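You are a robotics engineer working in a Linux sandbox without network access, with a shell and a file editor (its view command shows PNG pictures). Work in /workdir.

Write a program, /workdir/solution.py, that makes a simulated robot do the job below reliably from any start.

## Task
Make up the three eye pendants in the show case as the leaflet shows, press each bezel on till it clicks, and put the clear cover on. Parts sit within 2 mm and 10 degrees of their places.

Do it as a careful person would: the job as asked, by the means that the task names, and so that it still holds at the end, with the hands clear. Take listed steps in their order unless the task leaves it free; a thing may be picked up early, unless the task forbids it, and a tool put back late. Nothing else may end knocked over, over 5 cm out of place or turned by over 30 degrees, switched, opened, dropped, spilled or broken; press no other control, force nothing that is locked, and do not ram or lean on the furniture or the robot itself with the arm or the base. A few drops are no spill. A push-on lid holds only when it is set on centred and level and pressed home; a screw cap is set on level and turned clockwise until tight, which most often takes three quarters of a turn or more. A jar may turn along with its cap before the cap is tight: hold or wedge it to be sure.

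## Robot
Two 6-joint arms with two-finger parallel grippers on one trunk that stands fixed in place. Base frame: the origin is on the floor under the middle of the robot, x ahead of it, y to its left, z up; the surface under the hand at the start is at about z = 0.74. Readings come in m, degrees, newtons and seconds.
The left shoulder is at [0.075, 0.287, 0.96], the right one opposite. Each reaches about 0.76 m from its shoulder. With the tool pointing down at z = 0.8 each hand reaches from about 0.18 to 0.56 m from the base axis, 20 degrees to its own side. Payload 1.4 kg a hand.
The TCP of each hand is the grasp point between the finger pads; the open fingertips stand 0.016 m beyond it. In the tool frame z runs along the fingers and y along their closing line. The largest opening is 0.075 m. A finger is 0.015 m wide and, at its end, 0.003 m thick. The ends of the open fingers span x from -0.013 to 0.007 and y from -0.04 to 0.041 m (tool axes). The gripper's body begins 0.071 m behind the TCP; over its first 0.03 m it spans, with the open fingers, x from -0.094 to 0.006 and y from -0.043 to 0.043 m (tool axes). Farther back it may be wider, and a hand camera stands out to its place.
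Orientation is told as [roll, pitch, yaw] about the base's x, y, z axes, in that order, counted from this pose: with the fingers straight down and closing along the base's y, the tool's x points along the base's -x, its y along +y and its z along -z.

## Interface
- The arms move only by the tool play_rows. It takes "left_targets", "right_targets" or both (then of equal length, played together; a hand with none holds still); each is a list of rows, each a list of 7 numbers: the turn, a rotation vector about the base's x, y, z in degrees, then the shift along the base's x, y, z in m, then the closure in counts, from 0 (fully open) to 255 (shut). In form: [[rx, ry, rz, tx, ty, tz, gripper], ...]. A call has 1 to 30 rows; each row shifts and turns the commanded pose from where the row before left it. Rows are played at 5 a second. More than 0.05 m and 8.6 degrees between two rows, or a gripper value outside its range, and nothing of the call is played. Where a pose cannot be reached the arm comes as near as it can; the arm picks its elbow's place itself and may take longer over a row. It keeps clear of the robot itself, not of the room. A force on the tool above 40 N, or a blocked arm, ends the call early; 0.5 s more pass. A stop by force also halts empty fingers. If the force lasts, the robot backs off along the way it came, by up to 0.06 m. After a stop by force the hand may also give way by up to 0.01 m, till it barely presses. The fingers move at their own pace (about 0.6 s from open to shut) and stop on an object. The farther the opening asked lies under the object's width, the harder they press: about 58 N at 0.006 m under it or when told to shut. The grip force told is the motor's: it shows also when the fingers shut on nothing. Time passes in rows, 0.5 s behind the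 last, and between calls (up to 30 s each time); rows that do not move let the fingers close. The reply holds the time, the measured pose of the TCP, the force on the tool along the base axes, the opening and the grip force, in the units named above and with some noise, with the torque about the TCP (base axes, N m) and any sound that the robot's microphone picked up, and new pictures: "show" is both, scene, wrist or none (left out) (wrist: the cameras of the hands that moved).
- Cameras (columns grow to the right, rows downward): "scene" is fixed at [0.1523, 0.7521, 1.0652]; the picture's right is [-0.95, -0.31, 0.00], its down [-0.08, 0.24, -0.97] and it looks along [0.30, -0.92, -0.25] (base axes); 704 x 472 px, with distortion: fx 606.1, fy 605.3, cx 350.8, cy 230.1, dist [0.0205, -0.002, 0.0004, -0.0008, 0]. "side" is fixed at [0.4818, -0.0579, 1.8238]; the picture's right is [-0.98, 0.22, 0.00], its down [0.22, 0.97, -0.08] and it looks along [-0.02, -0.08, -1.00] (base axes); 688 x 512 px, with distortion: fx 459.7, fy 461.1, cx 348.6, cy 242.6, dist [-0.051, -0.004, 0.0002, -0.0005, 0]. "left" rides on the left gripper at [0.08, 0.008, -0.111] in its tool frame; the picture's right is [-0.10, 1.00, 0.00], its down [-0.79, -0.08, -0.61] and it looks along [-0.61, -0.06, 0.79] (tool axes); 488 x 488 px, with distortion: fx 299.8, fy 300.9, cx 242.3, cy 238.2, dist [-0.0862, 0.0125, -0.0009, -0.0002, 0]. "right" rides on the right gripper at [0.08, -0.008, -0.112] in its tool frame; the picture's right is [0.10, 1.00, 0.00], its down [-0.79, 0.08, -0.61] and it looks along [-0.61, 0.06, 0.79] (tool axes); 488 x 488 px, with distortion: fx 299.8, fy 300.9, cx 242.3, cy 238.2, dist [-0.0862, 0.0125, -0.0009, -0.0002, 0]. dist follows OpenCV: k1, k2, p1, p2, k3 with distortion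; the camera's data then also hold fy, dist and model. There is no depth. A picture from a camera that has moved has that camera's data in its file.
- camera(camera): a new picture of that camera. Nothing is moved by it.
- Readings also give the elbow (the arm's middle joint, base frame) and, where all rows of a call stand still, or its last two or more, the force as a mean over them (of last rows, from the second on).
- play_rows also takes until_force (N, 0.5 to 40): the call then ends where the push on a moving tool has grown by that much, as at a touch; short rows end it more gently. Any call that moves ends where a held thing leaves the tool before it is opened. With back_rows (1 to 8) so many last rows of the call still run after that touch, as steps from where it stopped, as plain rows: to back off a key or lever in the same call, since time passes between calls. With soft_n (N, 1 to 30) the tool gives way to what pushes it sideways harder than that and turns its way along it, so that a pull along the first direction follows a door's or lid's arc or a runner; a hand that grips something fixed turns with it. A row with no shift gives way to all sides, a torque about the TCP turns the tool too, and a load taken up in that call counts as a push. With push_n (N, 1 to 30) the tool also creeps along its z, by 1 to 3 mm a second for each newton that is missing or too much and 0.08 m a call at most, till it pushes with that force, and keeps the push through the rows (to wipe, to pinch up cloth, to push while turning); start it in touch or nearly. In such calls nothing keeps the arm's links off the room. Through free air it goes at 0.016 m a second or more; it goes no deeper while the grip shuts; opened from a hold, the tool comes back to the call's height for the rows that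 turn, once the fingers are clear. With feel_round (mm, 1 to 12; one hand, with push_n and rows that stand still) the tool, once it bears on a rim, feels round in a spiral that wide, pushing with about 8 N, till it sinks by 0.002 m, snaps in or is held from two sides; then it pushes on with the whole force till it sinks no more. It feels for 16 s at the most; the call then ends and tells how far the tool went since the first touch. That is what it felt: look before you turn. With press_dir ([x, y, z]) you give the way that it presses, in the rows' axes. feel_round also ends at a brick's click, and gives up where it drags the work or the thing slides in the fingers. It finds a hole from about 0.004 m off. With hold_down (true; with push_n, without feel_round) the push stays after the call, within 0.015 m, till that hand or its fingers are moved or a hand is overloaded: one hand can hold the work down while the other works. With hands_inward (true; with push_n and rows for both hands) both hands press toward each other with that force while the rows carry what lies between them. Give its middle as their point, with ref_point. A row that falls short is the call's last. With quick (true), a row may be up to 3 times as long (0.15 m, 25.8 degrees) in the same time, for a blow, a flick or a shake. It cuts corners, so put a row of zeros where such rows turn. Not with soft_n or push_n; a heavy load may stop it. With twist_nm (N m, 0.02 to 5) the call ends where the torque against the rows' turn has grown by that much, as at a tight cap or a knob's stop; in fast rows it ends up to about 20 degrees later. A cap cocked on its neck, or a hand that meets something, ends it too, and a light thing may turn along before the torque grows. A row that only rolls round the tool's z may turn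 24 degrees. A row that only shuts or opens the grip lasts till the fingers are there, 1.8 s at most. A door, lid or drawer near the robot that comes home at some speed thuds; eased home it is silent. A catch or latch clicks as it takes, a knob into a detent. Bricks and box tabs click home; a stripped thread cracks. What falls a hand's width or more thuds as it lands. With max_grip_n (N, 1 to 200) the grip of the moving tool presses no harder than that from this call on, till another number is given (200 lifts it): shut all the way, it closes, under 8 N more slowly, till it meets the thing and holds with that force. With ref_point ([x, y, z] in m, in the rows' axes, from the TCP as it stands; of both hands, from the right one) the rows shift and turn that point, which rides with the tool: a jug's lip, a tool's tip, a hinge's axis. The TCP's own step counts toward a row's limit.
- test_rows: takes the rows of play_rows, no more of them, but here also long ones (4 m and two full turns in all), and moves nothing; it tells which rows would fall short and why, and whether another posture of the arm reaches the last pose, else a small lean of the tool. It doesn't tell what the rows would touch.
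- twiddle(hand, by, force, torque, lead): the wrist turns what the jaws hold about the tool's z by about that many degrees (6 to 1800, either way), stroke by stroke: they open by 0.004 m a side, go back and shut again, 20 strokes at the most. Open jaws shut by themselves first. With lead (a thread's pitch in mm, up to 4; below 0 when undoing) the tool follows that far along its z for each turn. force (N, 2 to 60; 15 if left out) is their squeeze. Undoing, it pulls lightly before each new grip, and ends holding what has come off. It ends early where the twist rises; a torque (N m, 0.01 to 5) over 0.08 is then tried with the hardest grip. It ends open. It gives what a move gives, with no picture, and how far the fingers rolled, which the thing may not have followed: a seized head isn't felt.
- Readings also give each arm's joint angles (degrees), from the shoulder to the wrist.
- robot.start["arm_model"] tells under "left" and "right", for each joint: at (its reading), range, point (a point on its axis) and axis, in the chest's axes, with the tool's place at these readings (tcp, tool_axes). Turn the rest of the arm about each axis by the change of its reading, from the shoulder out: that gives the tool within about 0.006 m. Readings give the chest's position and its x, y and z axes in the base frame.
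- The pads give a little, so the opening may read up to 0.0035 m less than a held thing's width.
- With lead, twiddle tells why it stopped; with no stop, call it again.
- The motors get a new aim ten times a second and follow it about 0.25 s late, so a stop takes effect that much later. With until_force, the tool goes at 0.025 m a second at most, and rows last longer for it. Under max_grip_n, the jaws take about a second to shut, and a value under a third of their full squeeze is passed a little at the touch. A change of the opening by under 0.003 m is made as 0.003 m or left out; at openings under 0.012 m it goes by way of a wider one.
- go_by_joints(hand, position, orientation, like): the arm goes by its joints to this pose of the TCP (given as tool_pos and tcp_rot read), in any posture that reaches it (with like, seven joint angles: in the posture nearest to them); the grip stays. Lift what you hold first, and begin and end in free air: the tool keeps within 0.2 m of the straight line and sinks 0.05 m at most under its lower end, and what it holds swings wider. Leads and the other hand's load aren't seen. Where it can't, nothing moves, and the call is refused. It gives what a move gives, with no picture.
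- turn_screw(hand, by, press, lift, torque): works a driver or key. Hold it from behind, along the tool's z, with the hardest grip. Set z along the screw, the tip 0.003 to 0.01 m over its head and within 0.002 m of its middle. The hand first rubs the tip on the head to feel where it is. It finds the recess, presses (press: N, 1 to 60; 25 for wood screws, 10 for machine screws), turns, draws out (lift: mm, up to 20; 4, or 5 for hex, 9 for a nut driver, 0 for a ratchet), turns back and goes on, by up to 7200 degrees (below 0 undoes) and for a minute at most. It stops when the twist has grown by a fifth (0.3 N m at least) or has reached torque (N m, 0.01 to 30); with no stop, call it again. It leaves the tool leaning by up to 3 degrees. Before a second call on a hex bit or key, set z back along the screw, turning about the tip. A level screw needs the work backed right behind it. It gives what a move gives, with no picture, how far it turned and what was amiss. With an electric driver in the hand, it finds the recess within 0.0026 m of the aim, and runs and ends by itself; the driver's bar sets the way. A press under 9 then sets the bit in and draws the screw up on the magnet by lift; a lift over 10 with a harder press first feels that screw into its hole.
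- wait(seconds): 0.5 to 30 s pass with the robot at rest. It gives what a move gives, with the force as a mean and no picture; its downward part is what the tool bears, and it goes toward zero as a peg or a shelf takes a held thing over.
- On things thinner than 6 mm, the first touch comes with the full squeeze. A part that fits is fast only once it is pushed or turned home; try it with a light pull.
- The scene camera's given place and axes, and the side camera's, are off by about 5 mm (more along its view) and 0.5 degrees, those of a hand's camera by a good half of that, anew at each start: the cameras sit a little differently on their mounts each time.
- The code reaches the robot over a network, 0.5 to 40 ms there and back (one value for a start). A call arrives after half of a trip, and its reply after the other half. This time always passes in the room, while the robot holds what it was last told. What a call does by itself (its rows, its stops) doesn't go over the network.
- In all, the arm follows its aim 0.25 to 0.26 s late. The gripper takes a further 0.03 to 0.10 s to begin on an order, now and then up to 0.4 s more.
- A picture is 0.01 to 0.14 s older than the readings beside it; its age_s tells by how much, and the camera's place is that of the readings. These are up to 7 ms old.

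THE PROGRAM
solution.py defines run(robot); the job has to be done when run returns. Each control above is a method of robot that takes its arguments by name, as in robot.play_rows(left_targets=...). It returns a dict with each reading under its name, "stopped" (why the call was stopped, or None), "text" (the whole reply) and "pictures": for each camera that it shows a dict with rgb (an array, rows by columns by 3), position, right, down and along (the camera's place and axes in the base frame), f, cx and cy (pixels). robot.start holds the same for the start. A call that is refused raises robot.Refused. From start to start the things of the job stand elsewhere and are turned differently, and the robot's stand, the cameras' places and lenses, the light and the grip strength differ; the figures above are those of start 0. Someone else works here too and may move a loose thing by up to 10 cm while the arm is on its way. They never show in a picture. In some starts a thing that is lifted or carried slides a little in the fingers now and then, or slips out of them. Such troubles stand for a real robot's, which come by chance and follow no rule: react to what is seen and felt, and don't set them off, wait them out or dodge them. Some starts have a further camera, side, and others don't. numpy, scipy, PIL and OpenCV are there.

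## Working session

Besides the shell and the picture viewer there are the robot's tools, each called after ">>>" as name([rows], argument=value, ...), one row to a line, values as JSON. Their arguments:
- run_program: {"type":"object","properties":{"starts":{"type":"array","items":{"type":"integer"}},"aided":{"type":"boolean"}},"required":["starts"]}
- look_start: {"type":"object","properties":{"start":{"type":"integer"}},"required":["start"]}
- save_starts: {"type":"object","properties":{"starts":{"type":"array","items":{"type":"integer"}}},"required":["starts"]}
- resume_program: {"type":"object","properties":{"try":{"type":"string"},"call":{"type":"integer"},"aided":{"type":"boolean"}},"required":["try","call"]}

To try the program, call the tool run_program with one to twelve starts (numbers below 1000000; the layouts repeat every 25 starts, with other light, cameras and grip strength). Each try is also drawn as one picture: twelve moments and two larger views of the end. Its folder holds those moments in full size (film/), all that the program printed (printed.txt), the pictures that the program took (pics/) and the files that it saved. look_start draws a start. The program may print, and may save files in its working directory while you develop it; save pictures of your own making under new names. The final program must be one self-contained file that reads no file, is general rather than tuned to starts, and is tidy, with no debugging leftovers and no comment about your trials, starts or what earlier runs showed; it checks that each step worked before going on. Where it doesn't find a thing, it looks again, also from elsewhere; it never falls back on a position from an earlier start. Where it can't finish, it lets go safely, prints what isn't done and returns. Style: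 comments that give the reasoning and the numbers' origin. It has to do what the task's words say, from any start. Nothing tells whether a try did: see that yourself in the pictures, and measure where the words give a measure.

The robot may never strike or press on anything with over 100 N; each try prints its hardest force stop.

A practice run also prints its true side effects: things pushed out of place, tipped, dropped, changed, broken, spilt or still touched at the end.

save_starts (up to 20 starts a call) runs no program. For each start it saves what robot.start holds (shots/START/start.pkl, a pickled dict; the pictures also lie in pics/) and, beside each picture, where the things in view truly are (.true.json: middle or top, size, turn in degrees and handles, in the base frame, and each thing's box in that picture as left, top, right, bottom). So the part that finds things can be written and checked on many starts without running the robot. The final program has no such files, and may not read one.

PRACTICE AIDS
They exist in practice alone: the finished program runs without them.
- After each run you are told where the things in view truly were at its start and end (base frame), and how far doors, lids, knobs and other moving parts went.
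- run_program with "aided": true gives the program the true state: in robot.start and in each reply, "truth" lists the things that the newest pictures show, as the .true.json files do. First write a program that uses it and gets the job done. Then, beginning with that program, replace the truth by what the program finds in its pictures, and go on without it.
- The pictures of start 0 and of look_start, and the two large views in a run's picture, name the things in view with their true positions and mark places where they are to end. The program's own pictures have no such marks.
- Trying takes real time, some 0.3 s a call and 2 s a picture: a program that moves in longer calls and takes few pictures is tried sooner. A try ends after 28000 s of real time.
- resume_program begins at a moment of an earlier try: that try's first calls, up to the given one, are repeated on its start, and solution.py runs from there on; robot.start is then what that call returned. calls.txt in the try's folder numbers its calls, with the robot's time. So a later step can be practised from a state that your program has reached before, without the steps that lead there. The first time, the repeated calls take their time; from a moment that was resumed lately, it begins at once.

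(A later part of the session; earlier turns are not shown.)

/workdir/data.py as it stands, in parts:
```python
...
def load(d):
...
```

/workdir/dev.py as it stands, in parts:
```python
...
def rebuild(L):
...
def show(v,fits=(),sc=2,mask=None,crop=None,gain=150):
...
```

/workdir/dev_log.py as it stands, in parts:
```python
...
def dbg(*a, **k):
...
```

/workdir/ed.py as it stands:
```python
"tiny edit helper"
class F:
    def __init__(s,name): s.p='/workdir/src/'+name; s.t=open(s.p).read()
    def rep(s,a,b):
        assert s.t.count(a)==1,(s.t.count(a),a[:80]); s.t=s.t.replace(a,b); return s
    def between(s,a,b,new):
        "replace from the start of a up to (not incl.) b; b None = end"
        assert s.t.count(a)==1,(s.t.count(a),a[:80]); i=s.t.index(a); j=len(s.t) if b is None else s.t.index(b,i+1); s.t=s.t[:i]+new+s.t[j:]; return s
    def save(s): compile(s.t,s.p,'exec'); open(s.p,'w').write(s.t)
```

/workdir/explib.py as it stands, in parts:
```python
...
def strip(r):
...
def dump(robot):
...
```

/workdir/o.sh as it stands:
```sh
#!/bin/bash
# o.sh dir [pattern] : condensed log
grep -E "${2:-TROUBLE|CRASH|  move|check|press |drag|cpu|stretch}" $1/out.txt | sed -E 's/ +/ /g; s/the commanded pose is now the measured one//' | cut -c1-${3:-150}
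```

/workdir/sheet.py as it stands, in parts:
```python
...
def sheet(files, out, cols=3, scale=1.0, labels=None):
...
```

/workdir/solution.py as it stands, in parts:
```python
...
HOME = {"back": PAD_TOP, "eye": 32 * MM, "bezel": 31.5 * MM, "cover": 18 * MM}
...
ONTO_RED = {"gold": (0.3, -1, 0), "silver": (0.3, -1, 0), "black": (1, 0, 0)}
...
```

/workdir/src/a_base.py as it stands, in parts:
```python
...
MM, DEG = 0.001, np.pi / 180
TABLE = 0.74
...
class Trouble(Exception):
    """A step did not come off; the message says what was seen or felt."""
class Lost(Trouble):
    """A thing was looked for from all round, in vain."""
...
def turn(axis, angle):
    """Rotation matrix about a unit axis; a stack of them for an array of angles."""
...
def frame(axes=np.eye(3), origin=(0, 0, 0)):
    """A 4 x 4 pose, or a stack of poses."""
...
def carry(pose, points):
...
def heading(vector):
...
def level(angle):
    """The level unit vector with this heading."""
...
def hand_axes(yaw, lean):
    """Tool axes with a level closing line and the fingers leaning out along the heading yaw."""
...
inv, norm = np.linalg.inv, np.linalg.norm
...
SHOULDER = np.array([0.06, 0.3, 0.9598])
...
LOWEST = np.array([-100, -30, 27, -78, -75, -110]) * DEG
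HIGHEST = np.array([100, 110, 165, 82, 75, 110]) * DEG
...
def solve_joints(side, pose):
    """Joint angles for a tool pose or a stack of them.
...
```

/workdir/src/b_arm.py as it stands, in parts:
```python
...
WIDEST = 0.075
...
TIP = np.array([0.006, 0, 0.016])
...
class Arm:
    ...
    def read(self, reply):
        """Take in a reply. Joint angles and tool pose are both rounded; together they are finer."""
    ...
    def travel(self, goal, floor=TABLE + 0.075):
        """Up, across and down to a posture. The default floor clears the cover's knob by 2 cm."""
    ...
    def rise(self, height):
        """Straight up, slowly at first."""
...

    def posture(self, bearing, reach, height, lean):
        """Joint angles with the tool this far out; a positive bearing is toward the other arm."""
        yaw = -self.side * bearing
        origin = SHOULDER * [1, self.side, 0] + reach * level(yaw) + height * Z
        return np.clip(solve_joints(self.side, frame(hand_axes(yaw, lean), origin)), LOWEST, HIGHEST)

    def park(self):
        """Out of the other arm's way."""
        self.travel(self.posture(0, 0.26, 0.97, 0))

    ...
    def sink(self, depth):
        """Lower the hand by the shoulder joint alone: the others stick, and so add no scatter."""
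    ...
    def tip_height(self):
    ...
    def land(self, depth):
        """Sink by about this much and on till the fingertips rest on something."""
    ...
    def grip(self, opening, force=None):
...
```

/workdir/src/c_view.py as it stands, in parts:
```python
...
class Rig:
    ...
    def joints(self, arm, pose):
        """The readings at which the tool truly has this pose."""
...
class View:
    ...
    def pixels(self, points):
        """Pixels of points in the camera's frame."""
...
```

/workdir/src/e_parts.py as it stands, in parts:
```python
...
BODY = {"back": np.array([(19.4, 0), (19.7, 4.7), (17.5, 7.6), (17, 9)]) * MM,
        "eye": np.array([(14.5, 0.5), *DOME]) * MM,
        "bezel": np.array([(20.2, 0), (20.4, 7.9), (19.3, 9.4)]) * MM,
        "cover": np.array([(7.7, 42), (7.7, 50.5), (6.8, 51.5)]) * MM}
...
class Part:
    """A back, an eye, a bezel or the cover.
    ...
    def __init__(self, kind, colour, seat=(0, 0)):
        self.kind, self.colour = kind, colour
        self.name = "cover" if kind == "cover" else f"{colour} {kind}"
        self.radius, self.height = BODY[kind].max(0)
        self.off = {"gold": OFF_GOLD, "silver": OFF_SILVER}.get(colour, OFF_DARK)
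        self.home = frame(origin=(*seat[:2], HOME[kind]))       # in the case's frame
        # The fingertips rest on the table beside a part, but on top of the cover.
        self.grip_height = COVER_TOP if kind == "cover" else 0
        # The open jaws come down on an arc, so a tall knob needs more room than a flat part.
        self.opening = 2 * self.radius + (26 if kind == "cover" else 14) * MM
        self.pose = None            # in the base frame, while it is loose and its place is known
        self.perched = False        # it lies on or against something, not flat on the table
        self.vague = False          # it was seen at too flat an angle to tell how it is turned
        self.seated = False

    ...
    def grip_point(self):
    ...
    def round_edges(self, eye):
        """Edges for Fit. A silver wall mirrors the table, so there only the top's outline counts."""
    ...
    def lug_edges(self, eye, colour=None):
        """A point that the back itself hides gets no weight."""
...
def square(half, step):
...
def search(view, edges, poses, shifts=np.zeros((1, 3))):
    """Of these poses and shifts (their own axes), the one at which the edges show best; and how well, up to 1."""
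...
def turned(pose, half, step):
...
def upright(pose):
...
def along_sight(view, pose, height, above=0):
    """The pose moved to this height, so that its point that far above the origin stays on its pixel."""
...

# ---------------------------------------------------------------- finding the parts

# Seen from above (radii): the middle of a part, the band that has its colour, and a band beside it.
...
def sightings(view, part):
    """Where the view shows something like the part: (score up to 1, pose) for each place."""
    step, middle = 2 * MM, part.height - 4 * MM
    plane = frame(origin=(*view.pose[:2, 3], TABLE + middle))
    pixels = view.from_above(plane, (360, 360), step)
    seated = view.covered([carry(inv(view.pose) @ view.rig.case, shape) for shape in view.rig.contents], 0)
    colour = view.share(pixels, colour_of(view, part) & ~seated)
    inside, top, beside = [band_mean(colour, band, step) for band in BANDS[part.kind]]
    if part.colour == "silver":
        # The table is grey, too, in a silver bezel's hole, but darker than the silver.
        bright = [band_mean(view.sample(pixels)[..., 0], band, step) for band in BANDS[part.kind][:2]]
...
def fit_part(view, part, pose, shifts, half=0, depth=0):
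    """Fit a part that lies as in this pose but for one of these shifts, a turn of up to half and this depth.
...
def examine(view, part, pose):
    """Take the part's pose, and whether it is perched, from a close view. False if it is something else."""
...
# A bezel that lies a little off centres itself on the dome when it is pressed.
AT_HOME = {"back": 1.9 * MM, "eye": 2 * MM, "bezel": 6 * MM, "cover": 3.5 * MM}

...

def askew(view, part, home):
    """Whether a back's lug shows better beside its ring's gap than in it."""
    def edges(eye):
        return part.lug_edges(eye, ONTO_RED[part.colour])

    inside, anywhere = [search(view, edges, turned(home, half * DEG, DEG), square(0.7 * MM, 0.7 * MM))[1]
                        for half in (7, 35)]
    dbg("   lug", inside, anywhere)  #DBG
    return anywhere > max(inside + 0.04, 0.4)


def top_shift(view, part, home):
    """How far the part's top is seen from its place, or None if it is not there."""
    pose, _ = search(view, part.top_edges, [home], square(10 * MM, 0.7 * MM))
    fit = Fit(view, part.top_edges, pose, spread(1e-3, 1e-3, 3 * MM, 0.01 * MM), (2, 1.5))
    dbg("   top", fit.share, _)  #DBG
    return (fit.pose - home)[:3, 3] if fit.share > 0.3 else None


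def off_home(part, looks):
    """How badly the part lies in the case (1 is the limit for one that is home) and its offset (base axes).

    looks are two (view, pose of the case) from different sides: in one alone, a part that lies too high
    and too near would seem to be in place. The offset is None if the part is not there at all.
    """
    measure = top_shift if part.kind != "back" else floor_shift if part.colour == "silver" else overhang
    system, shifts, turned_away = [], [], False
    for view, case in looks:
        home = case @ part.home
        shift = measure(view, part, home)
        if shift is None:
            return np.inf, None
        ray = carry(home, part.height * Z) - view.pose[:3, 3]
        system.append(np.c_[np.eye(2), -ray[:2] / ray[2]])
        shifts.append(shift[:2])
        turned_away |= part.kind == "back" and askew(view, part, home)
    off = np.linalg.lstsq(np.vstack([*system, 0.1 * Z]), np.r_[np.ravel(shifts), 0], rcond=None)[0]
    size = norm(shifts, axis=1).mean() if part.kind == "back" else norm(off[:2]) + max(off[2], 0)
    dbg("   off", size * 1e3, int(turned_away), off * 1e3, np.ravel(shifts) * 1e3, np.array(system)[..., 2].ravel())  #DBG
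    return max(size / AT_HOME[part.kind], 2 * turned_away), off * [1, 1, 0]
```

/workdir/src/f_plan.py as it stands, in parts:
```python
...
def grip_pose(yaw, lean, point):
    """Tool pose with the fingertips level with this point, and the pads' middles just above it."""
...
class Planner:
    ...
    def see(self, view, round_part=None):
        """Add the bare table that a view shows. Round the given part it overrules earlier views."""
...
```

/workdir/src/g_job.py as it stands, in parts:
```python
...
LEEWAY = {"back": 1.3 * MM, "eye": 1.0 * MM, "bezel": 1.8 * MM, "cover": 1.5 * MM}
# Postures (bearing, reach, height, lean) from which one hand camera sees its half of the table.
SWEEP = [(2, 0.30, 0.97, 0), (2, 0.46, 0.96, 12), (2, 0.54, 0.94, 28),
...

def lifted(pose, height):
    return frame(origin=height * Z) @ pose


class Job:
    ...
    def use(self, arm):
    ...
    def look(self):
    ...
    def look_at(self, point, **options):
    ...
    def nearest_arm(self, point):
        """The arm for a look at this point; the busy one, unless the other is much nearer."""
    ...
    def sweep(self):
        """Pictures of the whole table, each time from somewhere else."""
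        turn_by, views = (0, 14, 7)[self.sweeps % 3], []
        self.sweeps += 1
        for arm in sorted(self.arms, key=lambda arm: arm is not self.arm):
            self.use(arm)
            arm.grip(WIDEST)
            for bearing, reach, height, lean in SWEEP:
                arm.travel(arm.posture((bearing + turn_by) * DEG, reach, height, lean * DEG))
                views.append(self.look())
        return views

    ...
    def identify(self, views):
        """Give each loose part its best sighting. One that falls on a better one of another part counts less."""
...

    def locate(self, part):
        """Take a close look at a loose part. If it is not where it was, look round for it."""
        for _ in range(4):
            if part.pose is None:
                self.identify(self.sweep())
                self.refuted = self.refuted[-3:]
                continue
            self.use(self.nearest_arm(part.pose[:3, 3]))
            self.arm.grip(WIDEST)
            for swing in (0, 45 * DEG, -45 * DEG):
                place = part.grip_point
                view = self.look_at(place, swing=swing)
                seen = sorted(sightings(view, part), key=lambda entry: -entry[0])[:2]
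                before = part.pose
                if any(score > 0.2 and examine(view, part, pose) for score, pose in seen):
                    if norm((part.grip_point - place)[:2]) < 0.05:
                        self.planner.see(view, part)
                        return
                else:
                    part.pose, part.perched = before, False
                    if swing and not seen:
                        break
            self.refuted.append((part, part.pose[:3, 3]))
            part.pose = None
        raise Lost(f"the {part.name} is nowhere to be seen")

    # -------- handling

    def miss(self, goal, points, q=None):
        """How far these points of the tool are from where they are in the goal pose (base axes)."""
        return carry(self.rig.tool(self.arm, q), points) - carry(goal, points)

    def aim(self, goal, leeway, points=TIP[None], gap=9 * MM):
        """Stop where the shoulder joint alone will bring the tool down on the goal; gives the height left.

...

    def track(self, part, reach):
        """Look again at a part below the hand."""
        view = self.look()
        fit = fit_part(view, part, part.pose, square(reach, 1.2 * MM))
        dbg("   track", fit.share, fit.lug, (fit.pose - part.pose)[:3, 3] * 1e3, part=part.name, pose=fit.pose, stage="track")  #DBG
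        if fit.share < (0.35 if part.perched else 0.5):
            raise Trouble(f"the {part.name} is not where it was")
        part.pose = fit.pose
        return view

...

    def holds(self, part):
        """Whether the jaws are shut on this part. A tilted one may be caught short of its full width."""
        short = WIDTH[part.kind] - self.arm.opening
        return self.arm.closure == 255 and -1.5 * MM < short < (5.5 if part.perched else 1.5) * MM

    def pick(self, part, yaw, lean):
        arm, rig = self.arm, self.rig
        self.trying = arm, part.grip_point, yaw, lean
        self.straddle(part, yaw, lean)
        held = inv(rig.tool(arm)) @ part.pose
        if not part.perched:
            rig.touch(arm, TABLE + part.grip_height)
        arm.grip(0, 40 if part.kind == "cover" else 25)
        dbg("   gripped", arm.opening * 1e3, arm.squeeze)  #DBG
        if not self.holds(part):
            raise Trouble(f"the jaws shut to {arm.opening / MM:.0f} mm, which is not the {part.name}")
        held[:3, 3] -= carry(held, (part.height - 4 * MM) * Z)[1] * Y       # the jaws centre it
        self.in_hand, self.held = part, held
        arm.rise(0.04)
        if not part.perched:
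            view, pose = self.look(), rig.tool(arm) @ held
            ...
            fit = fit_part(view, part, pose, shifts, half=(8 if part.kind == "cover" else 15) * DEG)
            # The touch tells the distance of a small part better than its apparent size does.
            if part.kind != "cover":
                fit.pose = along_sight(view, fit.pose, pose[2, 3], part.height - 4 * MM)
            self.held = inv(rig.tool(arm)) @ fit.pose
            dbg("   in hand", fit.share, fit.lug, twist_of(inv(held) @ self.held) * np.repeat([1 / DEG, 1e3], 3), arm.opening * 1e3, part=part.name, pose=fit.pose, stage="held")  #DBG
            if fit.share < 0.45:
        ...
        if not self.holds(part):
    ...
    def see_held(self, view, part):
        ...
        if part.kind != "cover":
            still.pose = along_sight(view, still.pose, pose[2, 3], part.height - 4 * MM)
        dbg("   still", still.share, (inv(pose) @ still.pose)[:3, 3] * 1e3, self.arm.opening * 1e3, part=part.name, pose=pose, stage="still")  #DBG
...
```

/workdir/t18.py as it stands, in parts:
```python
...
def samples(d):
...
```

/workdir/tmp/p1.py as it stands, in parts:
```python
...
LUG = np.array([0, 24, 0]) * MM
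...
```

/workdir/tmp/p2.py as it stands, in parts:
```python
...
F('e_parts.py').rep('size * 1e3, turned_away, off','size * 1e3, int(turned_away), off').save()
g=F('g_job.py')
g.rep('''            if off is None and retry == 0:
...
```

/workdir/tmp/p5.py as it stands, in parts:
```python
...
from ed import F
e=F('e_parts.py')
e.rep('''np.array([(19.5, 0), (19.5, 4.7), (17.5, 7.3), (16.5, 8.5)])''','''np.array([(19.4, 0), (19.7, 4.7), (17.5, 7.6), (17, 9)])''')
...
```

```bash
cd /workdir && python - <<'E'
from ed import F
F('e_parts.py').rep('''# ---------------------------------------------------------------- finding the parts
''','''def across_sight(view, pose, seen, above):
    """The pose as seen, but as far from the camera as the given pose: a touch tells that better than apparent size."""
    ray = carry(seen, above * Z) - view.pose[:3, 3]
    return frame(origin=ray * ((carry(pose, above * Z) - carry(seen, above * Z)) @ ray) / (ray @ ray)) @ seen


# ---------------------------------------------------------------- finding the parts
''').rep('''        self.radius, self.height = BODY[kind].max(0)
''','''        self.radius, self.height = BODY[kind].max(0)
        self.waist = self.height - 4 * MM       # the height at which its outline is centred in a picture
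''').rep("step, middle = 2 * MM, part.height - 4 * MM","step, middle = 2 * MM, part.waist").save()
F('b_arm.py').between("    def posture(self, bearing","    def park",'''    def posture(self, bearing, reach, height, lean, swing=0):
        """Joint angles with the tool this far out; a positive bearing or swing is toward the other arm."""
        origin = SHOULDER * [1, self.side, 0] + reach * level(-self.side * bearing) + height * Z
        axes = hand_axes(-self.side * (bearing + swing), lean)
        return np.clip(solve_joints(self.side, frame(axes, origin)), LOWEST, HIGHEST)

''').save()
f=F('g_job.py')
f.between("# Postures (bearing, reach","def lifted",'''# Postures (bearing, reach, height, lean, swing) from which one hand camera sees its half of the table.
# The last two look sideways along the table's near edge.
SWEEP = [(2, 0.30, 0.97, 0, 0), (2, 0.46, 0.96, 12, 0), (2, 0.54, 0.94, 28, 0), (26, 0.54, 0.94, 28, 0),
         (30, 0.46, 0.96, 12, 0), (34, 0.31, 0.97, -8, 0), (20, 0.28, 0.94, 0, 70), (20, 0.28, 0.94, 0, -100)]


''')
f.rep('''            for bearing, reach, height, lean in SWEEP:
                arm.travel(arm.posture((bearing + turn_by) * DEG, reach, height, lean * DEG))
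''','''            for bearing, reach, height, lean, swing in SWEEP:
                arm.travel(arm.posture((bearing + turn_by) * DEG, reach, height, lean * DEG, swing * DEG))
''')
f.between("    def locate(self, part):","    # -------- handling",'''    def locate(self, part):
        """Take a close look at a loose part. If it is not where it was, look round for it."""
        for _ in range(4):
            if part.pose is None:
                self.identify(self.sweep())
                self.refuted = self.refuted[-3:]
            elif self.look_closely(part):
                return
        raise Lost(f"the {part.name} is nowhere to be seen")

    def look_closely(self, part):
        """True if the part is where it was thought to be. Else its pose is where it showed instead, or None."""
        place, before = part.grip_point, part.pose
        self.use(self.nearest_arm(place))
        self.arm.grip(WIDEST)
        for swing in (0, 45 * DEG, -45 * DEG):
            view = self.look_at(place, swing=swing)
            seen = sorted(sightings(view, part), key=lambda entry: -entry[0])[:2]
            if any(score > 0.2 and examine(view, part, pose) for score, pose in seen):
                self.planner.see(view, part)
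                return norm((part.grip_point - place)[:2]) < 0.05
            if swing and not seen:
                break
        self.refuted.append((part, before[:3, 3]))
        part.pose, part.perched = None, False
        return False

''')
f.between("    def track(self, part, reach):","    def holds(self, part):",'''    def track(self, part, reach, landed=False):
        """Look again at a part below the hand, or between the fingers that have landed beside it."""
        view, pose = self.look(), part.pose if part.perched else upright(part.pose)
        above = self.arm.tip_height() - part.grip_point[2]
        if landed and abs(above) < 8 * MM:
            pose = along_sight(view, pose, pose[2, 3] + above, part.waist)
        fit = fit_part(view, part, pose, square(reach, 1.2 * MM), depth=10 * MM * (part.kind != "cover"))
        dbg("   track", fit.share, fit.lug, (fit.pose - part.pose)[:3, 3] * 1e3, part=part.name, pose=fit.pose, stage="track")  #DBG
        if fit.share < (0.35 if part.perched else 0.5):
            raise Trouble(f"the {part.name} is not where it was")
        part.pose = fit.pose
        return view

    def straddle(self, part, yaw, lean):
        """Bring the open fingers down on either side of the part.

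        Only a picture taken down there tells truly where the part is between them.
        """
        arm = self.arm
        arm.grip(part.opening)
        arm.travel(self.rig.joints(arm, lifted(grip_pose(yaw, lean, part.grip_point), 0.04)))
        self.track(part, 0.02)
        for retry in range(4):
            if retry:
                arm.rise(0.018)
            gap = self.aim(grip_pose(yaw, lean, part.grip_point), 2 * MM, gap=14 * MM)
            if part.perched:
                arm.sink(gap)
            else:
                arm.land(gap)
            view = self.track(part, 0.009, not part.perched)
            if not part.perched and arm.tip_height() - part.grip_point[2] > 2.5 * MM:
                arm.land(7 * MM)        # a shoulder joint that sticks can pass for a touch
                view = self.track(part, 0.009, True)
            above = arm.tip_height() - part.grip_point[2]
            if not part.perched and abs(above) > 4.5 * MM and not retry:
                continue
            if not part.perched and abs(above) <= 4.5 * MM:
                # Fingertips and part stand on the same surface, which tells the part's distance.
                part.pose = along_sight(view, part.pose, part.pose[2, 3] + above, part.waist)
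            off = turn(Z, -yaw) @ self.miss(grip_pose(yaw, lean, part.grip_point), TIP)
            dbg("   straddle", off * 1e3, above * 1e3, (arm.tip_height() - TABLE) * 1e3, arm.force)  #DBG
            if above > (4 if part.perched else 4.5) * MM and retry:
                raise Trouble(f"a finger has landed on something beside the {part.name}")
            part.perched |= above < -4.5 * MM
            if abs(off[0]) < (2.5 if part.kind == "eye" else 3.5) * MM and abs(off[1]) < 4 * MM and -6 * MM < off[2] < 4 * MM:
                return
        raise Trouble(f"the fingers do not come down round the {part.name}")

''')
f.rep("carry(held, (part.height - 4 * MM) * Z)[1]","carry(held, part.waist * Z)[1]")
f.rep('''            # The touch tells the distance of a small part better than its apparent size does.
            if part.kind != "cover":
                fit.pose = along_sight(view, fit.pose, pose[2, 3], part.height - 4 * MM)
''','''            if part.kind != "cover":
                fit.pose = across_sight(view, pose, fit.pose, part.waist)
''')
f.rep("still.pose = along_sight(view, still.pose, pose[2, 3], part.height - 4 * MM)","still.pose = across_sight(view, pose, still.pose, part.waist)")
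f.save()
E
python t18.py add runs/024_start* 2>&1 | tail -3; cat t20.py
```

```text
import dev
from dev import *
LOG=[]
dev.dbg=lambda *a,**k: LOG.append(' '.join(str(np.round(x,1) if not isinstance(x,str) and x is not None else x) for x in a).strip())
S=[s for s in pickle.load(open('tmp/seats.pkl','rb')) if s['part'].kind in sys.argv[1:]]
S.sort(key=lambda s:-s['part'].tilt)
for s in S:
    p=s['part']; LOG.clear()
    b,o=off_home(p,s["looks"]); bad=(p.tilt>2)!=(b>1)
    if bad or p.tilt>2 or 'all' in sys.argv: print('BAD' if bad else '',s['d'][5:8]+s['d'][14:],s['n'],p.name,p.tilt,(p.e*1e3).round(1),"b %.2f"%b,*[l[:22] for l in LOG])
```

```bash
cd /workdir && cat t18.py; ls -la tmp/seats.pkl; cat > t20.py <<'E'
import dev
from dev import *
LOG=[]
dev.dbg=lambda *a,**k: LOG.append(' '.join(str(np.round(x,1) if not isinstance(x,str) and x is not None else x) for x in a).strip())
S=[s for s in pickle.load(open('tmp/seats.pkl','rb')) if s['part'].kind in sys.argv[1:]]
S.sort(key=lambda s:-s['part'].tilt); good=[]
for s in S:
    p=s['part']; LOG.clear(); p.home[2,3]=HOME[p.kind]
    for v,_ in s['looks']: v.image=np.float32(v.image)
    b,o=off_home(p,s["looks"]); bad=(p.tilt>2)!=(b>1)
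    if p.tilt<=2: good.append(b)
    if bad or p.tilt>2 or 'all' in sys.argv: print('BAD' if bad else '',s['d'][5:8]+s['d'][14:],s['n'],p.name,p.tilt,(p.e*1e3).round(1),"b %.2f"%b,*[l[:22] for l in LOG if l[:3] in('off','lug')])
print('seated',len(good),np.percentile(good,[50,90,100]))
E
python t20.py back eye bezel cover | cut -c1-170
```

```text
"collect views of parts in the case, with truth -> tmp/seats.pkl"
from dev import *
import copy
def samples(d):
    L,rig,V=replay(d); out=[]
    stage={}
    for n,a,k in L['notes']:
        if k.get('stage') in('steep','check'): stage[n]=k['part']
    pn=sorted(L['num'])
    pair={n:(pn[pn.index(n)-1] if 'runs/01' not in d or int(d[5:8])>18 else n-2) for n in stage if n in pn}
    for n,m in pair.items(): stage.setdefault(m,stage[n])
    for v in V:
        if v.n not in stage: continue
        name=stage[v.n]; kind=name.split()[-1]
        c=[t for t in v.truth if t['name']=='show case']
        if not c: continue
        c=c[0]; Ci=inv(frame(turn(Z,c['yaw']*DEG),(*c['centre'][:2],TABLE)))
        parts=[Part(kd,col,seat) for kd,cols in LEAFLET.items() for col,seat in zip(cols,SEATS)]+[Part('cover','gold')]
        N={'back':'locket back','eye':'locket eye','bezel':'snap bezel','cover':'case cover'}
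        for p in parts:
            ts=[t for t in v.truth if t['name']==N[p.kind]]
            es=[carry(Ci,np.array(t['centre'])-(4.5*MM*level(t['yaw']*DEG+np.pi/2) if p.kind=='back' else 0))-p.home[:3,3]-p.height/2*Z for t in ts]
            p.seated=bool(es) and min(norm(e[:2]) for e in es)<.02
            if p.seated: i=np.argmin([norm(e) for e in es]); p.e=es[i]; p.tilt=ts[i]['tilt']; p.dyaw=wrap((ts[i]['yaw']-c['yaw'])*DEG)/DEG
        part=[p for p in parts if p.name==name][0]
        if not part.seated: continue
        w=copy.copy(v); w.rig=copy.copy(rig); w.rig.state=rig.state.copy(); w.rig.doubt=np.diag(np.r_[Rig.SPREAD*.1,Rig.SPREAD*.1,.002,.002,.01]**2)
        w.rig.contents=[carry(p.home,p.shape(2*MM)) for p in parts if p.seated and p.kind!='cover']
        w.arm=copy.copy(v.arm); w.rig.mounts={w.arm:rig.mounts[v.arm]}; w.arm.true_pose=None
        f=follow_case(w)
        if not f: print(d,v.n,'no case fit'); continue
        out.append(dict(d=d,n=v.n,v=w,part=part,case=w.pose@f.seen,share=f.share))
    by={s['n']:s for s in out}
    return [dict(by[n],looks=[(by[k]['v'],by[k]['case']) for k in(m,n)]) for n,m in pair.items() if n in by and m in by]
if __name__=='__main__':
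    S=[] if sys.argv[1]=='new' else pickle.load(open('tmp/seats.pkl','rb'))
    for d in sys.argv[2:]: S=[s for s in S if s['d']!=d]+samples(d)
    pickle.dump(S,open('tmp/seats.pkl','wb'))
    import collections; print(collections.Counter((s['part'].name,s['part'].tilt>2) for s in S))
-rw-r--r-- 1 agent agent 969059812 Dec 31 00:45 tmp/seats.pklTraceback (most recent call last):
  File "/workdir/t20.py", line 5, in <module>
    S=[s for s in pickle.load(open('tmp/seats.pkl','rb')) if s['part'].kind in sys.argv[1:]]
                  ~~~~~~~~~~~^^^^^^^^^^^^^^^^^^^^^^^^^^^^
EOFError: Ran out of input
```

```bash
cd /workdir && rm tmp/seats.pkl && mkdir -p tmp/seats && python - <<'E'
t=open('t18.py').read()
t=t[:t.index("if __name__")]+'''if __name__=='__main__':
    for d in sys.argv[1:]:
        S=samples(d)
        for s in S:
            for v,_ in s['looks']: v.has={}; v.image=np.float16(v.image); v.truth=None; v.arm.robot=None
        pickle.dump(S,open('tmp/seats/%s.pkl'%d[5:],'wb'))
'''
open('t18.py','w').write(t)
t=open('t20.py').read()
t=t.replace("S=[s for s in pickle.load(open('tmp/seats.pkl','rb')) if s['part'].kind in sys.argv[1:]]\nS.sort(key=lambda s:-s['part'].tilt); good=[]","S=(s for f in sorted(glob.glob('tmp/seats/*.pkl')) for s in pickle.load(open(f,'rb')) if s['part'].kind in sys.argv[1:]); good={}")
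t=t.replace("if p.tilt<=2: good.append(b)","if p.tilt<=2: good.setdefault(p.name,[]).append(b)").replace("print('seated',len(good),np.percentile(good,[50,90,100]))","for k,g in good.items(): print('seated',k,len(g),np.percentile(g,[50,90,100]))")
t=t.replace("p.home[2,3]=HOME[p.kind]","p.home[2,3]=HOME[p.kind]; p.radius,p.height=BODY[p.kind].max(0)")
open('t20.py','w').write(t)
E
(python t18.py runs/019_* runs/020_* runs/021_* runs/023_* | tail -3 & python t18.py runs/024_* | tail -3; wait); du -sh tmp/seats; python t20.py back eye bezel cover | cut -c1-170
```

```text
runs/024_start106 159 no case fit
772M	tmp/seats
BAD 01912 160 black back 5 [-0.3  0.1  1.5] b 0.95 lug 0.8 0.8 lug 0.5 0.5 off 1.8 0 [-0.4  0.3  
 01912 308 orange eye 5 [-0.8  1.3  1.7] b 1.26 off 2.5 0 [ 0.5 -0.   
BAD 01912 504 silver bezel 5 [3.5 0.3 1.8] b 0.97 off 5.8 0 [2.7 1.2 2.8
 0210 141 silver back 9 [-4.4  3.2  3.5] b 3.61 lug 0.5 0.6 lug 0.2 0.4 off 6.9 1 [3.9 4.4 1.2
 0210 158 silver back 8 [-4.2  3.2  2.5] b 3.30 lug 0.5 0.6 lug 0.1 0.4 off 6.3 1 [3.5 4.3 0.9
 0210 174 silver back 8 [-3.2  3.   2.5] b 2.56 lug 0.4 0.5 lug 0.5 0.5 off 4.9 1 [ 4.3  2.7 -
BAD 0210 466 black bezel 5 [-0.1  2.1  1.8] b 0.36 off 2.2 0 [-1.3 -1.7 -
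 02112 335 orange eye 5 [ 0.8 -1.   1.7] b 1.58 off 3.2 0 [ 1.4 -1.   
BAD 0219 406 black bezel 6 [ 0.4 -1.9  1.8] b 0.63 off 3.8 0 [ 0.2  3.8 -
 02314 420 black back 5 [1.  1.5 2.5] b 2.00 lug 0.3 0.7 lug 0.2 0.4 off 3.4 1 [1.2 2.3 1.8
 02314 434 black back 5 [1.  1.5 2.5] b 2.00 lug 0.2 0.8 lug 0.3 0.4 off 3.3 1 [1.4 1.9 1.6
 02314 447 black back 5 [1.  1.5 2.5] b 2.00 lug 0.3 0.5 lug 0.2 0.6 off 2.9 1 [1.3 2.3 1.8
 02316 246 green eye 7 [-1.5  1.4  1.7] b 1.39 off 2.8 0 [0.6 1.4 1.3
 02316 372 orange eye 7 [1.6 1.8 1.7] b 2.09 off 4.2 0 [2.5 0.1 1.7
BAD 024100 100 gold back 0 [ 0.1 -0.6 -0.5] b 2.00 lug 0.5 0.6 lug 0.8 0.8 off 1.6 1 [ 0.7 -1.1  
 024100 183 green eye 6 [-0.2  2.9  1.7] b 1.91 off 3.8 0 [1.5 0.7 2.2
 024100 188 green eye 6 [-0.2  2.9  1.7] b 1.88 off 3.8 0 [1.5 0.6 2.1
 024100 205 green eye 6 [-0.2  2.9  1.7] b 1.90 off 3.8 0 [1.4 0.6 2.2
BAD 024103 91 gold back 0 [ 0.5  0.5 -0.5] b 2.00 lug 0.4 0.6 lug 0.8 0.8 off 1.5 1 [ 1.6 -0.6 -
BAD 024103 151 silver back 0 [ 0.  -0.5 -0.5] b 2.00 lug 0.4 0.6 lug 0.8 0.8 off 0.6 1 [ 0.1 -0.4 -
 024104 387 orange eye 6 [-0.   3.1  1.7] b 1.63 off 3.3 0 [ 1.5 -0.5  
 024104 493 silver bezel 6 [-2.4  0.9  1.8] b 1.03 off 6.2 0 [1.7 3.3 2.5
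 024105 173 silver back 5 [1.1 0.2 2.5] b 2.00 lug 0.2 0.4 lug 0.5 0.5 off 2.9 1 [2.7 0.2 0.2
 024108 226 green eye 7 [-1.8 -2.   1.7] b 2.44 off 4.9 0 [ 2.2 -1.8  
 024113 191 green eye 7 [1.5 2.1 1.7] b 2.14 off 4.3 0 [-0.7 -2.   
 024113 293 orange eye 5 [-1.4  1.9  1.7] b 1.07 off 2.1 0 [ 0.4 -0.4  
 024113 298 orange eye 5 [-1.4  1.9  1.7] b 1.09 off 2.2 0 [ 0.5 -0.5  
seated gold back 27 [0.44 0.92 2.  ]
seated silver back 28 [0.3  0.51 2.  ]
seated green eye 21 [0.46 0.66 0.67]
seated blue eye 21 [0.44 0.67 0.76]
seated gold bezel 21 [0.33 0.44 0.47]
seated silver bezel 26 [0.28 0.41 0.47]
seated black back 19 [0.26 0.39 0.72]
seated orange eye 19 [0.49 0.62 0.65]
seated black bezel 21 [0.32 0.58 0.64]
seated cover 12 [0.17 0.23 0.3 ]
```

```bash
cd /workdir && cat > t58.py <<'E'
import dev
from dev import *
LOG=[]
dev.dbg=lambda *a,**k: LOG.append(a)
rows=[]
for f in sorted(glob.glob('tmp/seats/*.pkl')):
  for s in pickle.load(open(f,'rb')):
    p=s['part']
    if p.kind!='back': continue
    r=[]
    for v,case in s['looks']:
        v.image=np.float32(v.image); home=case@p.home; e=lambda eye:p.lug_edges(eye,ONTO_RED[p.colour])
        q,sc=search(v,e,turned(home,35*DEG,DEG),square(.7*MM,.7*MM)); lug=carry(inv(home)@q,LUG)
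        r+=[heading(lug)/DEG-90,sc,search(v,e,turned(home,7*DEG,DEG),square(.7*MM,.7*MM))[1]]
    LOG.clear(); off_home(p,s['looks']); size=[a[1] for a in LOG if a[0]=='   off']
    rows.append((s['d'][5:8]+'_'+s['d'][14:],s['n'],p.colour,p.tilt,round(p.dyaw),np.array(r),size))
for r in sorted(rows,key=lambda r:(r[3]>2,abs(r[4]))):
    if abs(r[4])>3 or r[3]>2 or r[6][0]>1.3 or abs(r[5][[0,3]]).max()>7: print(*r[:6],np.round(r[6],2))
print(len(rows))
E
python t58.py
```

```text
019_9 170 black 0 0 [0.38 0.86 0.86 0.38 0.66 0.66] [1.37]
024_103 91 gold 0 0 [-26.28   0.63   0.42   3.     0.76   0.76] [1.55]
024_103 151 silver 0 0 [-23.28   0.56   0.43  -2.67   0.8    0.8 ] [0.6]
023_16 120 gold 0 -1 [-2.    0.79  0.79 -0.33  0.66  0.66] [1.6]
024_100 100 gold 0 1 [-32.72   0.61   0.54   3.     0.79   0.79] [1.62]
024_101 177 gold 0 1 [ 1.    0.6   0.6  -1.    0.77  0.77] [1.76]
024_114 80 gold 0 1 [-1.33  0.95  0.95 -1.38  0.8   0.8 ] [1.34]
023_10 121 gold 0 2 [1.62 0.93 0.93 2.   0.93 0.93] [1.56]
024_104 175 silver 0 2 [  0.38   0.75   0.75 -24.28   0.69   0.67] [0.64]
021_0 108 gold 0 3 [29.28  0.61  0.59  6.    0.83  0.83] [1.39]
024_104 97 gold 0 3 [  2.62   0.6    0.6  -25.28   0.66   0.64] [1.66]
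024_104 102 gold 0 3 [ 23.     0.62   0.58 -22.28   0.65   0.63] [1.75]
023_14 297 silver 0 -4 [-3.67  0.96  0.96 -3.62  1.    1.  ] [0.74]
024_105 190 silver 0 -4 [-3.62  0.98  0.98 -2.    0.86  0.86] [0.57]
023_14 312 silver 0 -5 [-5.    0.96  0.96 -6.62  0.99  0.99] [0.39]
021_0 141 silver 9 0 [-35.72   0.55   0.47  17.62   0.41   0.17] [6.86]
021_0 158 silver 8 2 [-18.28   0.56   0.45  16.67   0.39   0.12] [6.27]
021_0 174 silver 8 2 [-29.38   0.51   0.43   2.33   0.54   0.54] [4.86]
024_105 173 silver 5 -5 [-33.72   0.4    0.23  36.72   0.55   0.5 ] [2.87]
019_12 160 black 5 11 [  2.28   0.83   0.83 -15.     0.49   0.47] [1.81]
023_14 420 black 5 -16 [-26.     0.66   0.25 -27.38   0.37   0.19] [3.41]
023_14 434 black 5 -16 [-26.67   0.79   0.23 -28.     0.42   0.32] [3.35]
023_14 447 black 5 -16 [-23.     0.52   0.34 -27.38   0.59   0.2 ] [2.92]
82
```

```bash
cd /workdir && python - <<'E'
from ed import F
f=F('e_parts.py')
f.between("def askew(view, part, home):","def top_shift",'''def askew(part, looks):
    """Whether a back's lug shows better beside its ring's gap than in it."""
    def edges(eye):
        return part.lug_edges(eye, ONTO_RED[part.colour])

    inside, anywhere = [max(search(view, edges, turned(case @ part.home, half * DEG, DEG), square(0.7 * MM, 0.7 * MM))[1]
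                            for view, case in looks) for half in (7, 35)]
    dbg("   lug", inside, anywhere)  #DBG
    return anywhere > max(inside + 0.04, 0.4)


''')
f.rep("    system, shifts, turned_away = [], [], False\n","    system, shifts = [], []\n")
f.rep('''        turned_away |= part.kind == "back" and askew(view, part, home)
''','')
f.rep('''    dbg("   off", size''','''    turned_away = part.kind == "back" and askew(part, looks)
    dbg("   off", size''')
f.rep('"eye": 2 * MM, "bezel": 6','"eye": 1.8 * MM, "bezel": 6')
f.rep('''    dbg("   top", fit.share, _)  #DBG
''','''    dbg("   top", fit.share)  #DBG
''')
f.save()
E
python t20.py back | cut -c1-170 | grep -E "BAD|seated"; for d in runs/024_*; do echo $d $(tail -1 $d/out.txt); ./o.sh $d "TROUBLE" 110; done
```

```text
BAD 01912 160 black back 5 [-0.3  0.1  1.5] b 0.95 lug 0.8 0.8 off 1.8 0 [-0.4  0.3  
seated gold back 27 [0.44 0.86 0.93]
seated silver back 28 [0.3  0.49 0.62]
seated black back 19 [0.26 0.39 0.72]
runs/024_start100 516 cpu 30.73
258 TROUBLE the orange eye is not where it was
414 TROUBLE the left arm was stopped: stopped in row 5 (left hand): the held thing left the tool; 
430 TROUBLE the left arm was stopped: stopped in row 5 (left hand): the held thing left the tool; 
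runs/024_start101 587 cpu 30.48
99 TROUBLE a finger has landed on something beside the gold back
124 TROUBLE a finger has landed on something beside the gold back
150 TROUBLE a finger has landed on something beside the gold back
549 TROUBLE the cover does not come down in its place
runs/024_start102 350 cpu 45.29
75 TROUBLE the jaws shut to 35 mm, which is not the gold back
152 TROUBLE a finger has landed on something beside the silver back
177 TROUBLE a finger has landed on something beside the silver back
210 TROUBLE the silver back is not where it was
278 TROUBLE the silver back is nowhere to be seen
349 TROUBLE the silver back is nowhere to be seen
runs/024_start103 487 cpu 29.84
62 TROUBLE the gold back is not where it was
121 TROUBLE the right arm was stopped: stopped in row 5 (right hand): the held thing left the tool; 
348 TROUBLE the silver bezel does not come down in its place
451 TROUBLE the cover does not lie level in the jaws
runs/024_start104 592 cpu 35.35
116 TROUBLE the silver back does not lie level in the jaws
225 TROUBLE the green eye is not where it was
248 TROUBLE a finger has landed on something beside the green eye
304 TROUBLE the blue eye does not lie level in the jaws
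runs/024_start105 471 cpu 28.48
92 TROUBLE a finger has landed on something beside the blue eye
runs/024_start106 471 cpu 30.97
241 TROUBLE the orange eye is not where it was
runs/024_start107 462 cpu 27.13
190 TROUBLE the green eye is not where it was
runs/024_start108 449 cpu 27.29
runs/024_start111 595 cpu 42.42
112 TROUBLE the blue eye is not where it was
294 TROUBLE the jaws shut to 0 mm, which is not the blue eye
315 TROUBLE a finger has landed on something beside the blue eye
335 TROUBLE the jaws shut to 0 mm, which is not the blue eye
384 TROUBLE the blue eye does not come down in its place
runs/024_start113 516 cpu 31.77
253 TROUBLE the orange eye does not lie level in the jaws
314 TROUBLE the gold bezel has slid in the jaws
386 TROUBLE the silver bezel does not lie level in the jaws
runs/024_start114 560 cpu 35.83
104 TROUBLE the silver back does not lie level in the jaws
152 TROUBLE a finger has landed on something beside the silver back
178 TROUBLE a finger has landed on something beside the silver back
206 TROUBLE the silver back is not where it was
361 TROUBLE the orange eye does not lie level in the jaws
382 TROUBLE the orange eye does not lie level in the jaws
408 TROUBLE the orange eye does not lie level in the jaws
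560 TROUBLE the case is not where it was
 if len(s.calls) > 750 or sum(1 for n in NOTES if n[1][:1] == ('TROUBLE',)) > 7: raise RuntimeError('dev cap')
```

```bash
cd /workdir && cat > t59.py <<'E'
"dir:n ... -> log lines before + truth of the nearest part + zoomed pictures"
from dev import *
ims=[];lab=[]
for a in sys.argv[1:]:
    d,n=a.split(':'); d=glob.glob('runs/*'+d)[-1]; n=int(n); L=load(d)
    N=[x for x in L['notes'] if x[0]<=n]; mv=[x for x in N if x[1][:1]==('  move',)][-1]
    k=[x for x in N if 'pose' in x[2]][-1]; m=k[0]; T=L['calls'][m-1][2].get('truth',[])
    t=min(T,key=lambda t:norm(np.array(t['centre'])-k[2]['pose'][:3,3]))
    print(a,mv[1][1:5],m,k[2]['stage'],np.round(k[1][1],2),'truth',t['name'],t['centre'],'tilt',t.get('tilt'),'est',k[2]['pose'][:3,3].round(3),'open',L['calls'][m-2][2].get(mv[1][2]+'_gripper_width'))
    rig,arms,views=rebuild(dict(L,calls=L['calls'][:m])); v=views[-1]; rig.state=[x[2]['rig'] for x in N if 'rig' in x[2]][-1]
    c=v.pixels(carry(inv(v.pose),k[2]['pose'][:3,3]+5*MM*Z)); im=show(v,sc=3,crop=None)
    nm=k[2]['part']; p=Part(nm.split()[-1],nm.split()[0] if ' ' in nm else 'gold'); seen=inv(v.pose)@k[2]['pose']
    for q in v.pixels(carry(seen,p.round_edges(inv(seen)[:3,3])[0])): cv2.circle(im,tuple(np.round((q+.5)*3-.5).astype(int)),1,(255,0,255),-1)
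    ims.append(cv2.getRectSubPix(im,(420,420),(float(c[0]*3),float(c[1]*3)))); lab.append(a)
sheet(ims,'tmp/s.png',4,1,lab)
E
python t59.py 024_start114:361 024_start114:382 024_start114:408 024_start104:304 024_start113:253 024_start113:314 024_start113:386 024_start103:451 024_start114:104 024_start104:116 024_start100:258 024_start107:190
```

```text
024_start114:361 ('orange eye', 'left', np.float64(330.0), np.float64(40.0)) 361 held 0.42 truth locket eye [0.362, 0.127, 0.787] tilt 0 est [0.36 0.14 0.79] open 0.029
024_start114:382 ('orange eye', 'right', np.float64(59.99999999999999), np.float64(40.0)) 382 held 0.42 truth locket eye [0.345, 0.114, 0.786] tilt 0 est [0.34 0.12 0.78] open 0.0286
024_start114:408 ('orange eye', 'left', np.float64(320.0), np.float64(40.0)) 408 held 0.41 truth locket eye [0.34, 0.075, 0.786] tilt 0 est [0.34 0.08 0.79] open 0.0285
024_start104:304 ('blue eye', 'left', np.float64(320.0), np.float64(29.999999999999996)) 304 held 0.43 truth locket eye [0.402, 0.046, 0.785] tilt 0 est [0.4  0.04 0.78] open 0.0289
024_start113:253 ('orange eye', 'left', np.float64(330.0), np.float64(40.0)) 253 held 0.42 truth locket eye [0.628, 0.016, 0.783] tilt 0 est [0.64 0.02 0.78] open 0.0286
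024_start113:314 ('gold bezel', 'right', np.float64(10.0), np.float64(20.0)) 314 still 0.82 truth snap bezel [0.527, -0.045, 0.809] tilt 1 est [ 0.54 -0.05  0.81] open 0.0393
024_start113:386 ('silver bezel', 'right', np.float64(29.999999999999996), np.float64(45.0)) 386 held 0.44 truth snap bezel [0.652, -0.047, 0.782] tilt 0 est [ 0.66 -0.05  0.78] open 0.0396
024_start103:451 ('cover', 'left', np.float64(330.0), np.float64(50.0)) 451 held 0.41 truth case cover [0.689, 0.097, 0.788] tilt 2 est [0.7  0.1  0.76] open 0.0155
024_start114:104 ('silver back', 'right', np.float64(50.0), np.float64(45.0)) 104 held 0.24 truth locket back [0.661, -0.182, 0.781] tilt 1 est [ 0.67 -0.16  0.78] open 0.0378
024_start104:116 ('silver back', 'right', np.float64(29.999999999999996), np.float64(25.0)) 116 held 0.43 truth locket back [0.629, -0.173, 0.785] tilt 0 est [ 0.62 -0.19  0.78] open 0.0376
024_start100:258 ('orange eye', 'right', np.float64(50.0), np.float64(25.0)) 258 track 0.47 truth locket eye [0.381, 0.073, 0.746] tilt 0 est [0.39 0.08 0.74] open 0.0437
024_start107:190 ('green eye', 'left', np.float64(330.0), np.float64(35.0)) 190 track 0.46 truth locket eye [0.591, 0.053, 0.746] tilt 0 est [0.6  0.05 0.74] open 0.044
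```

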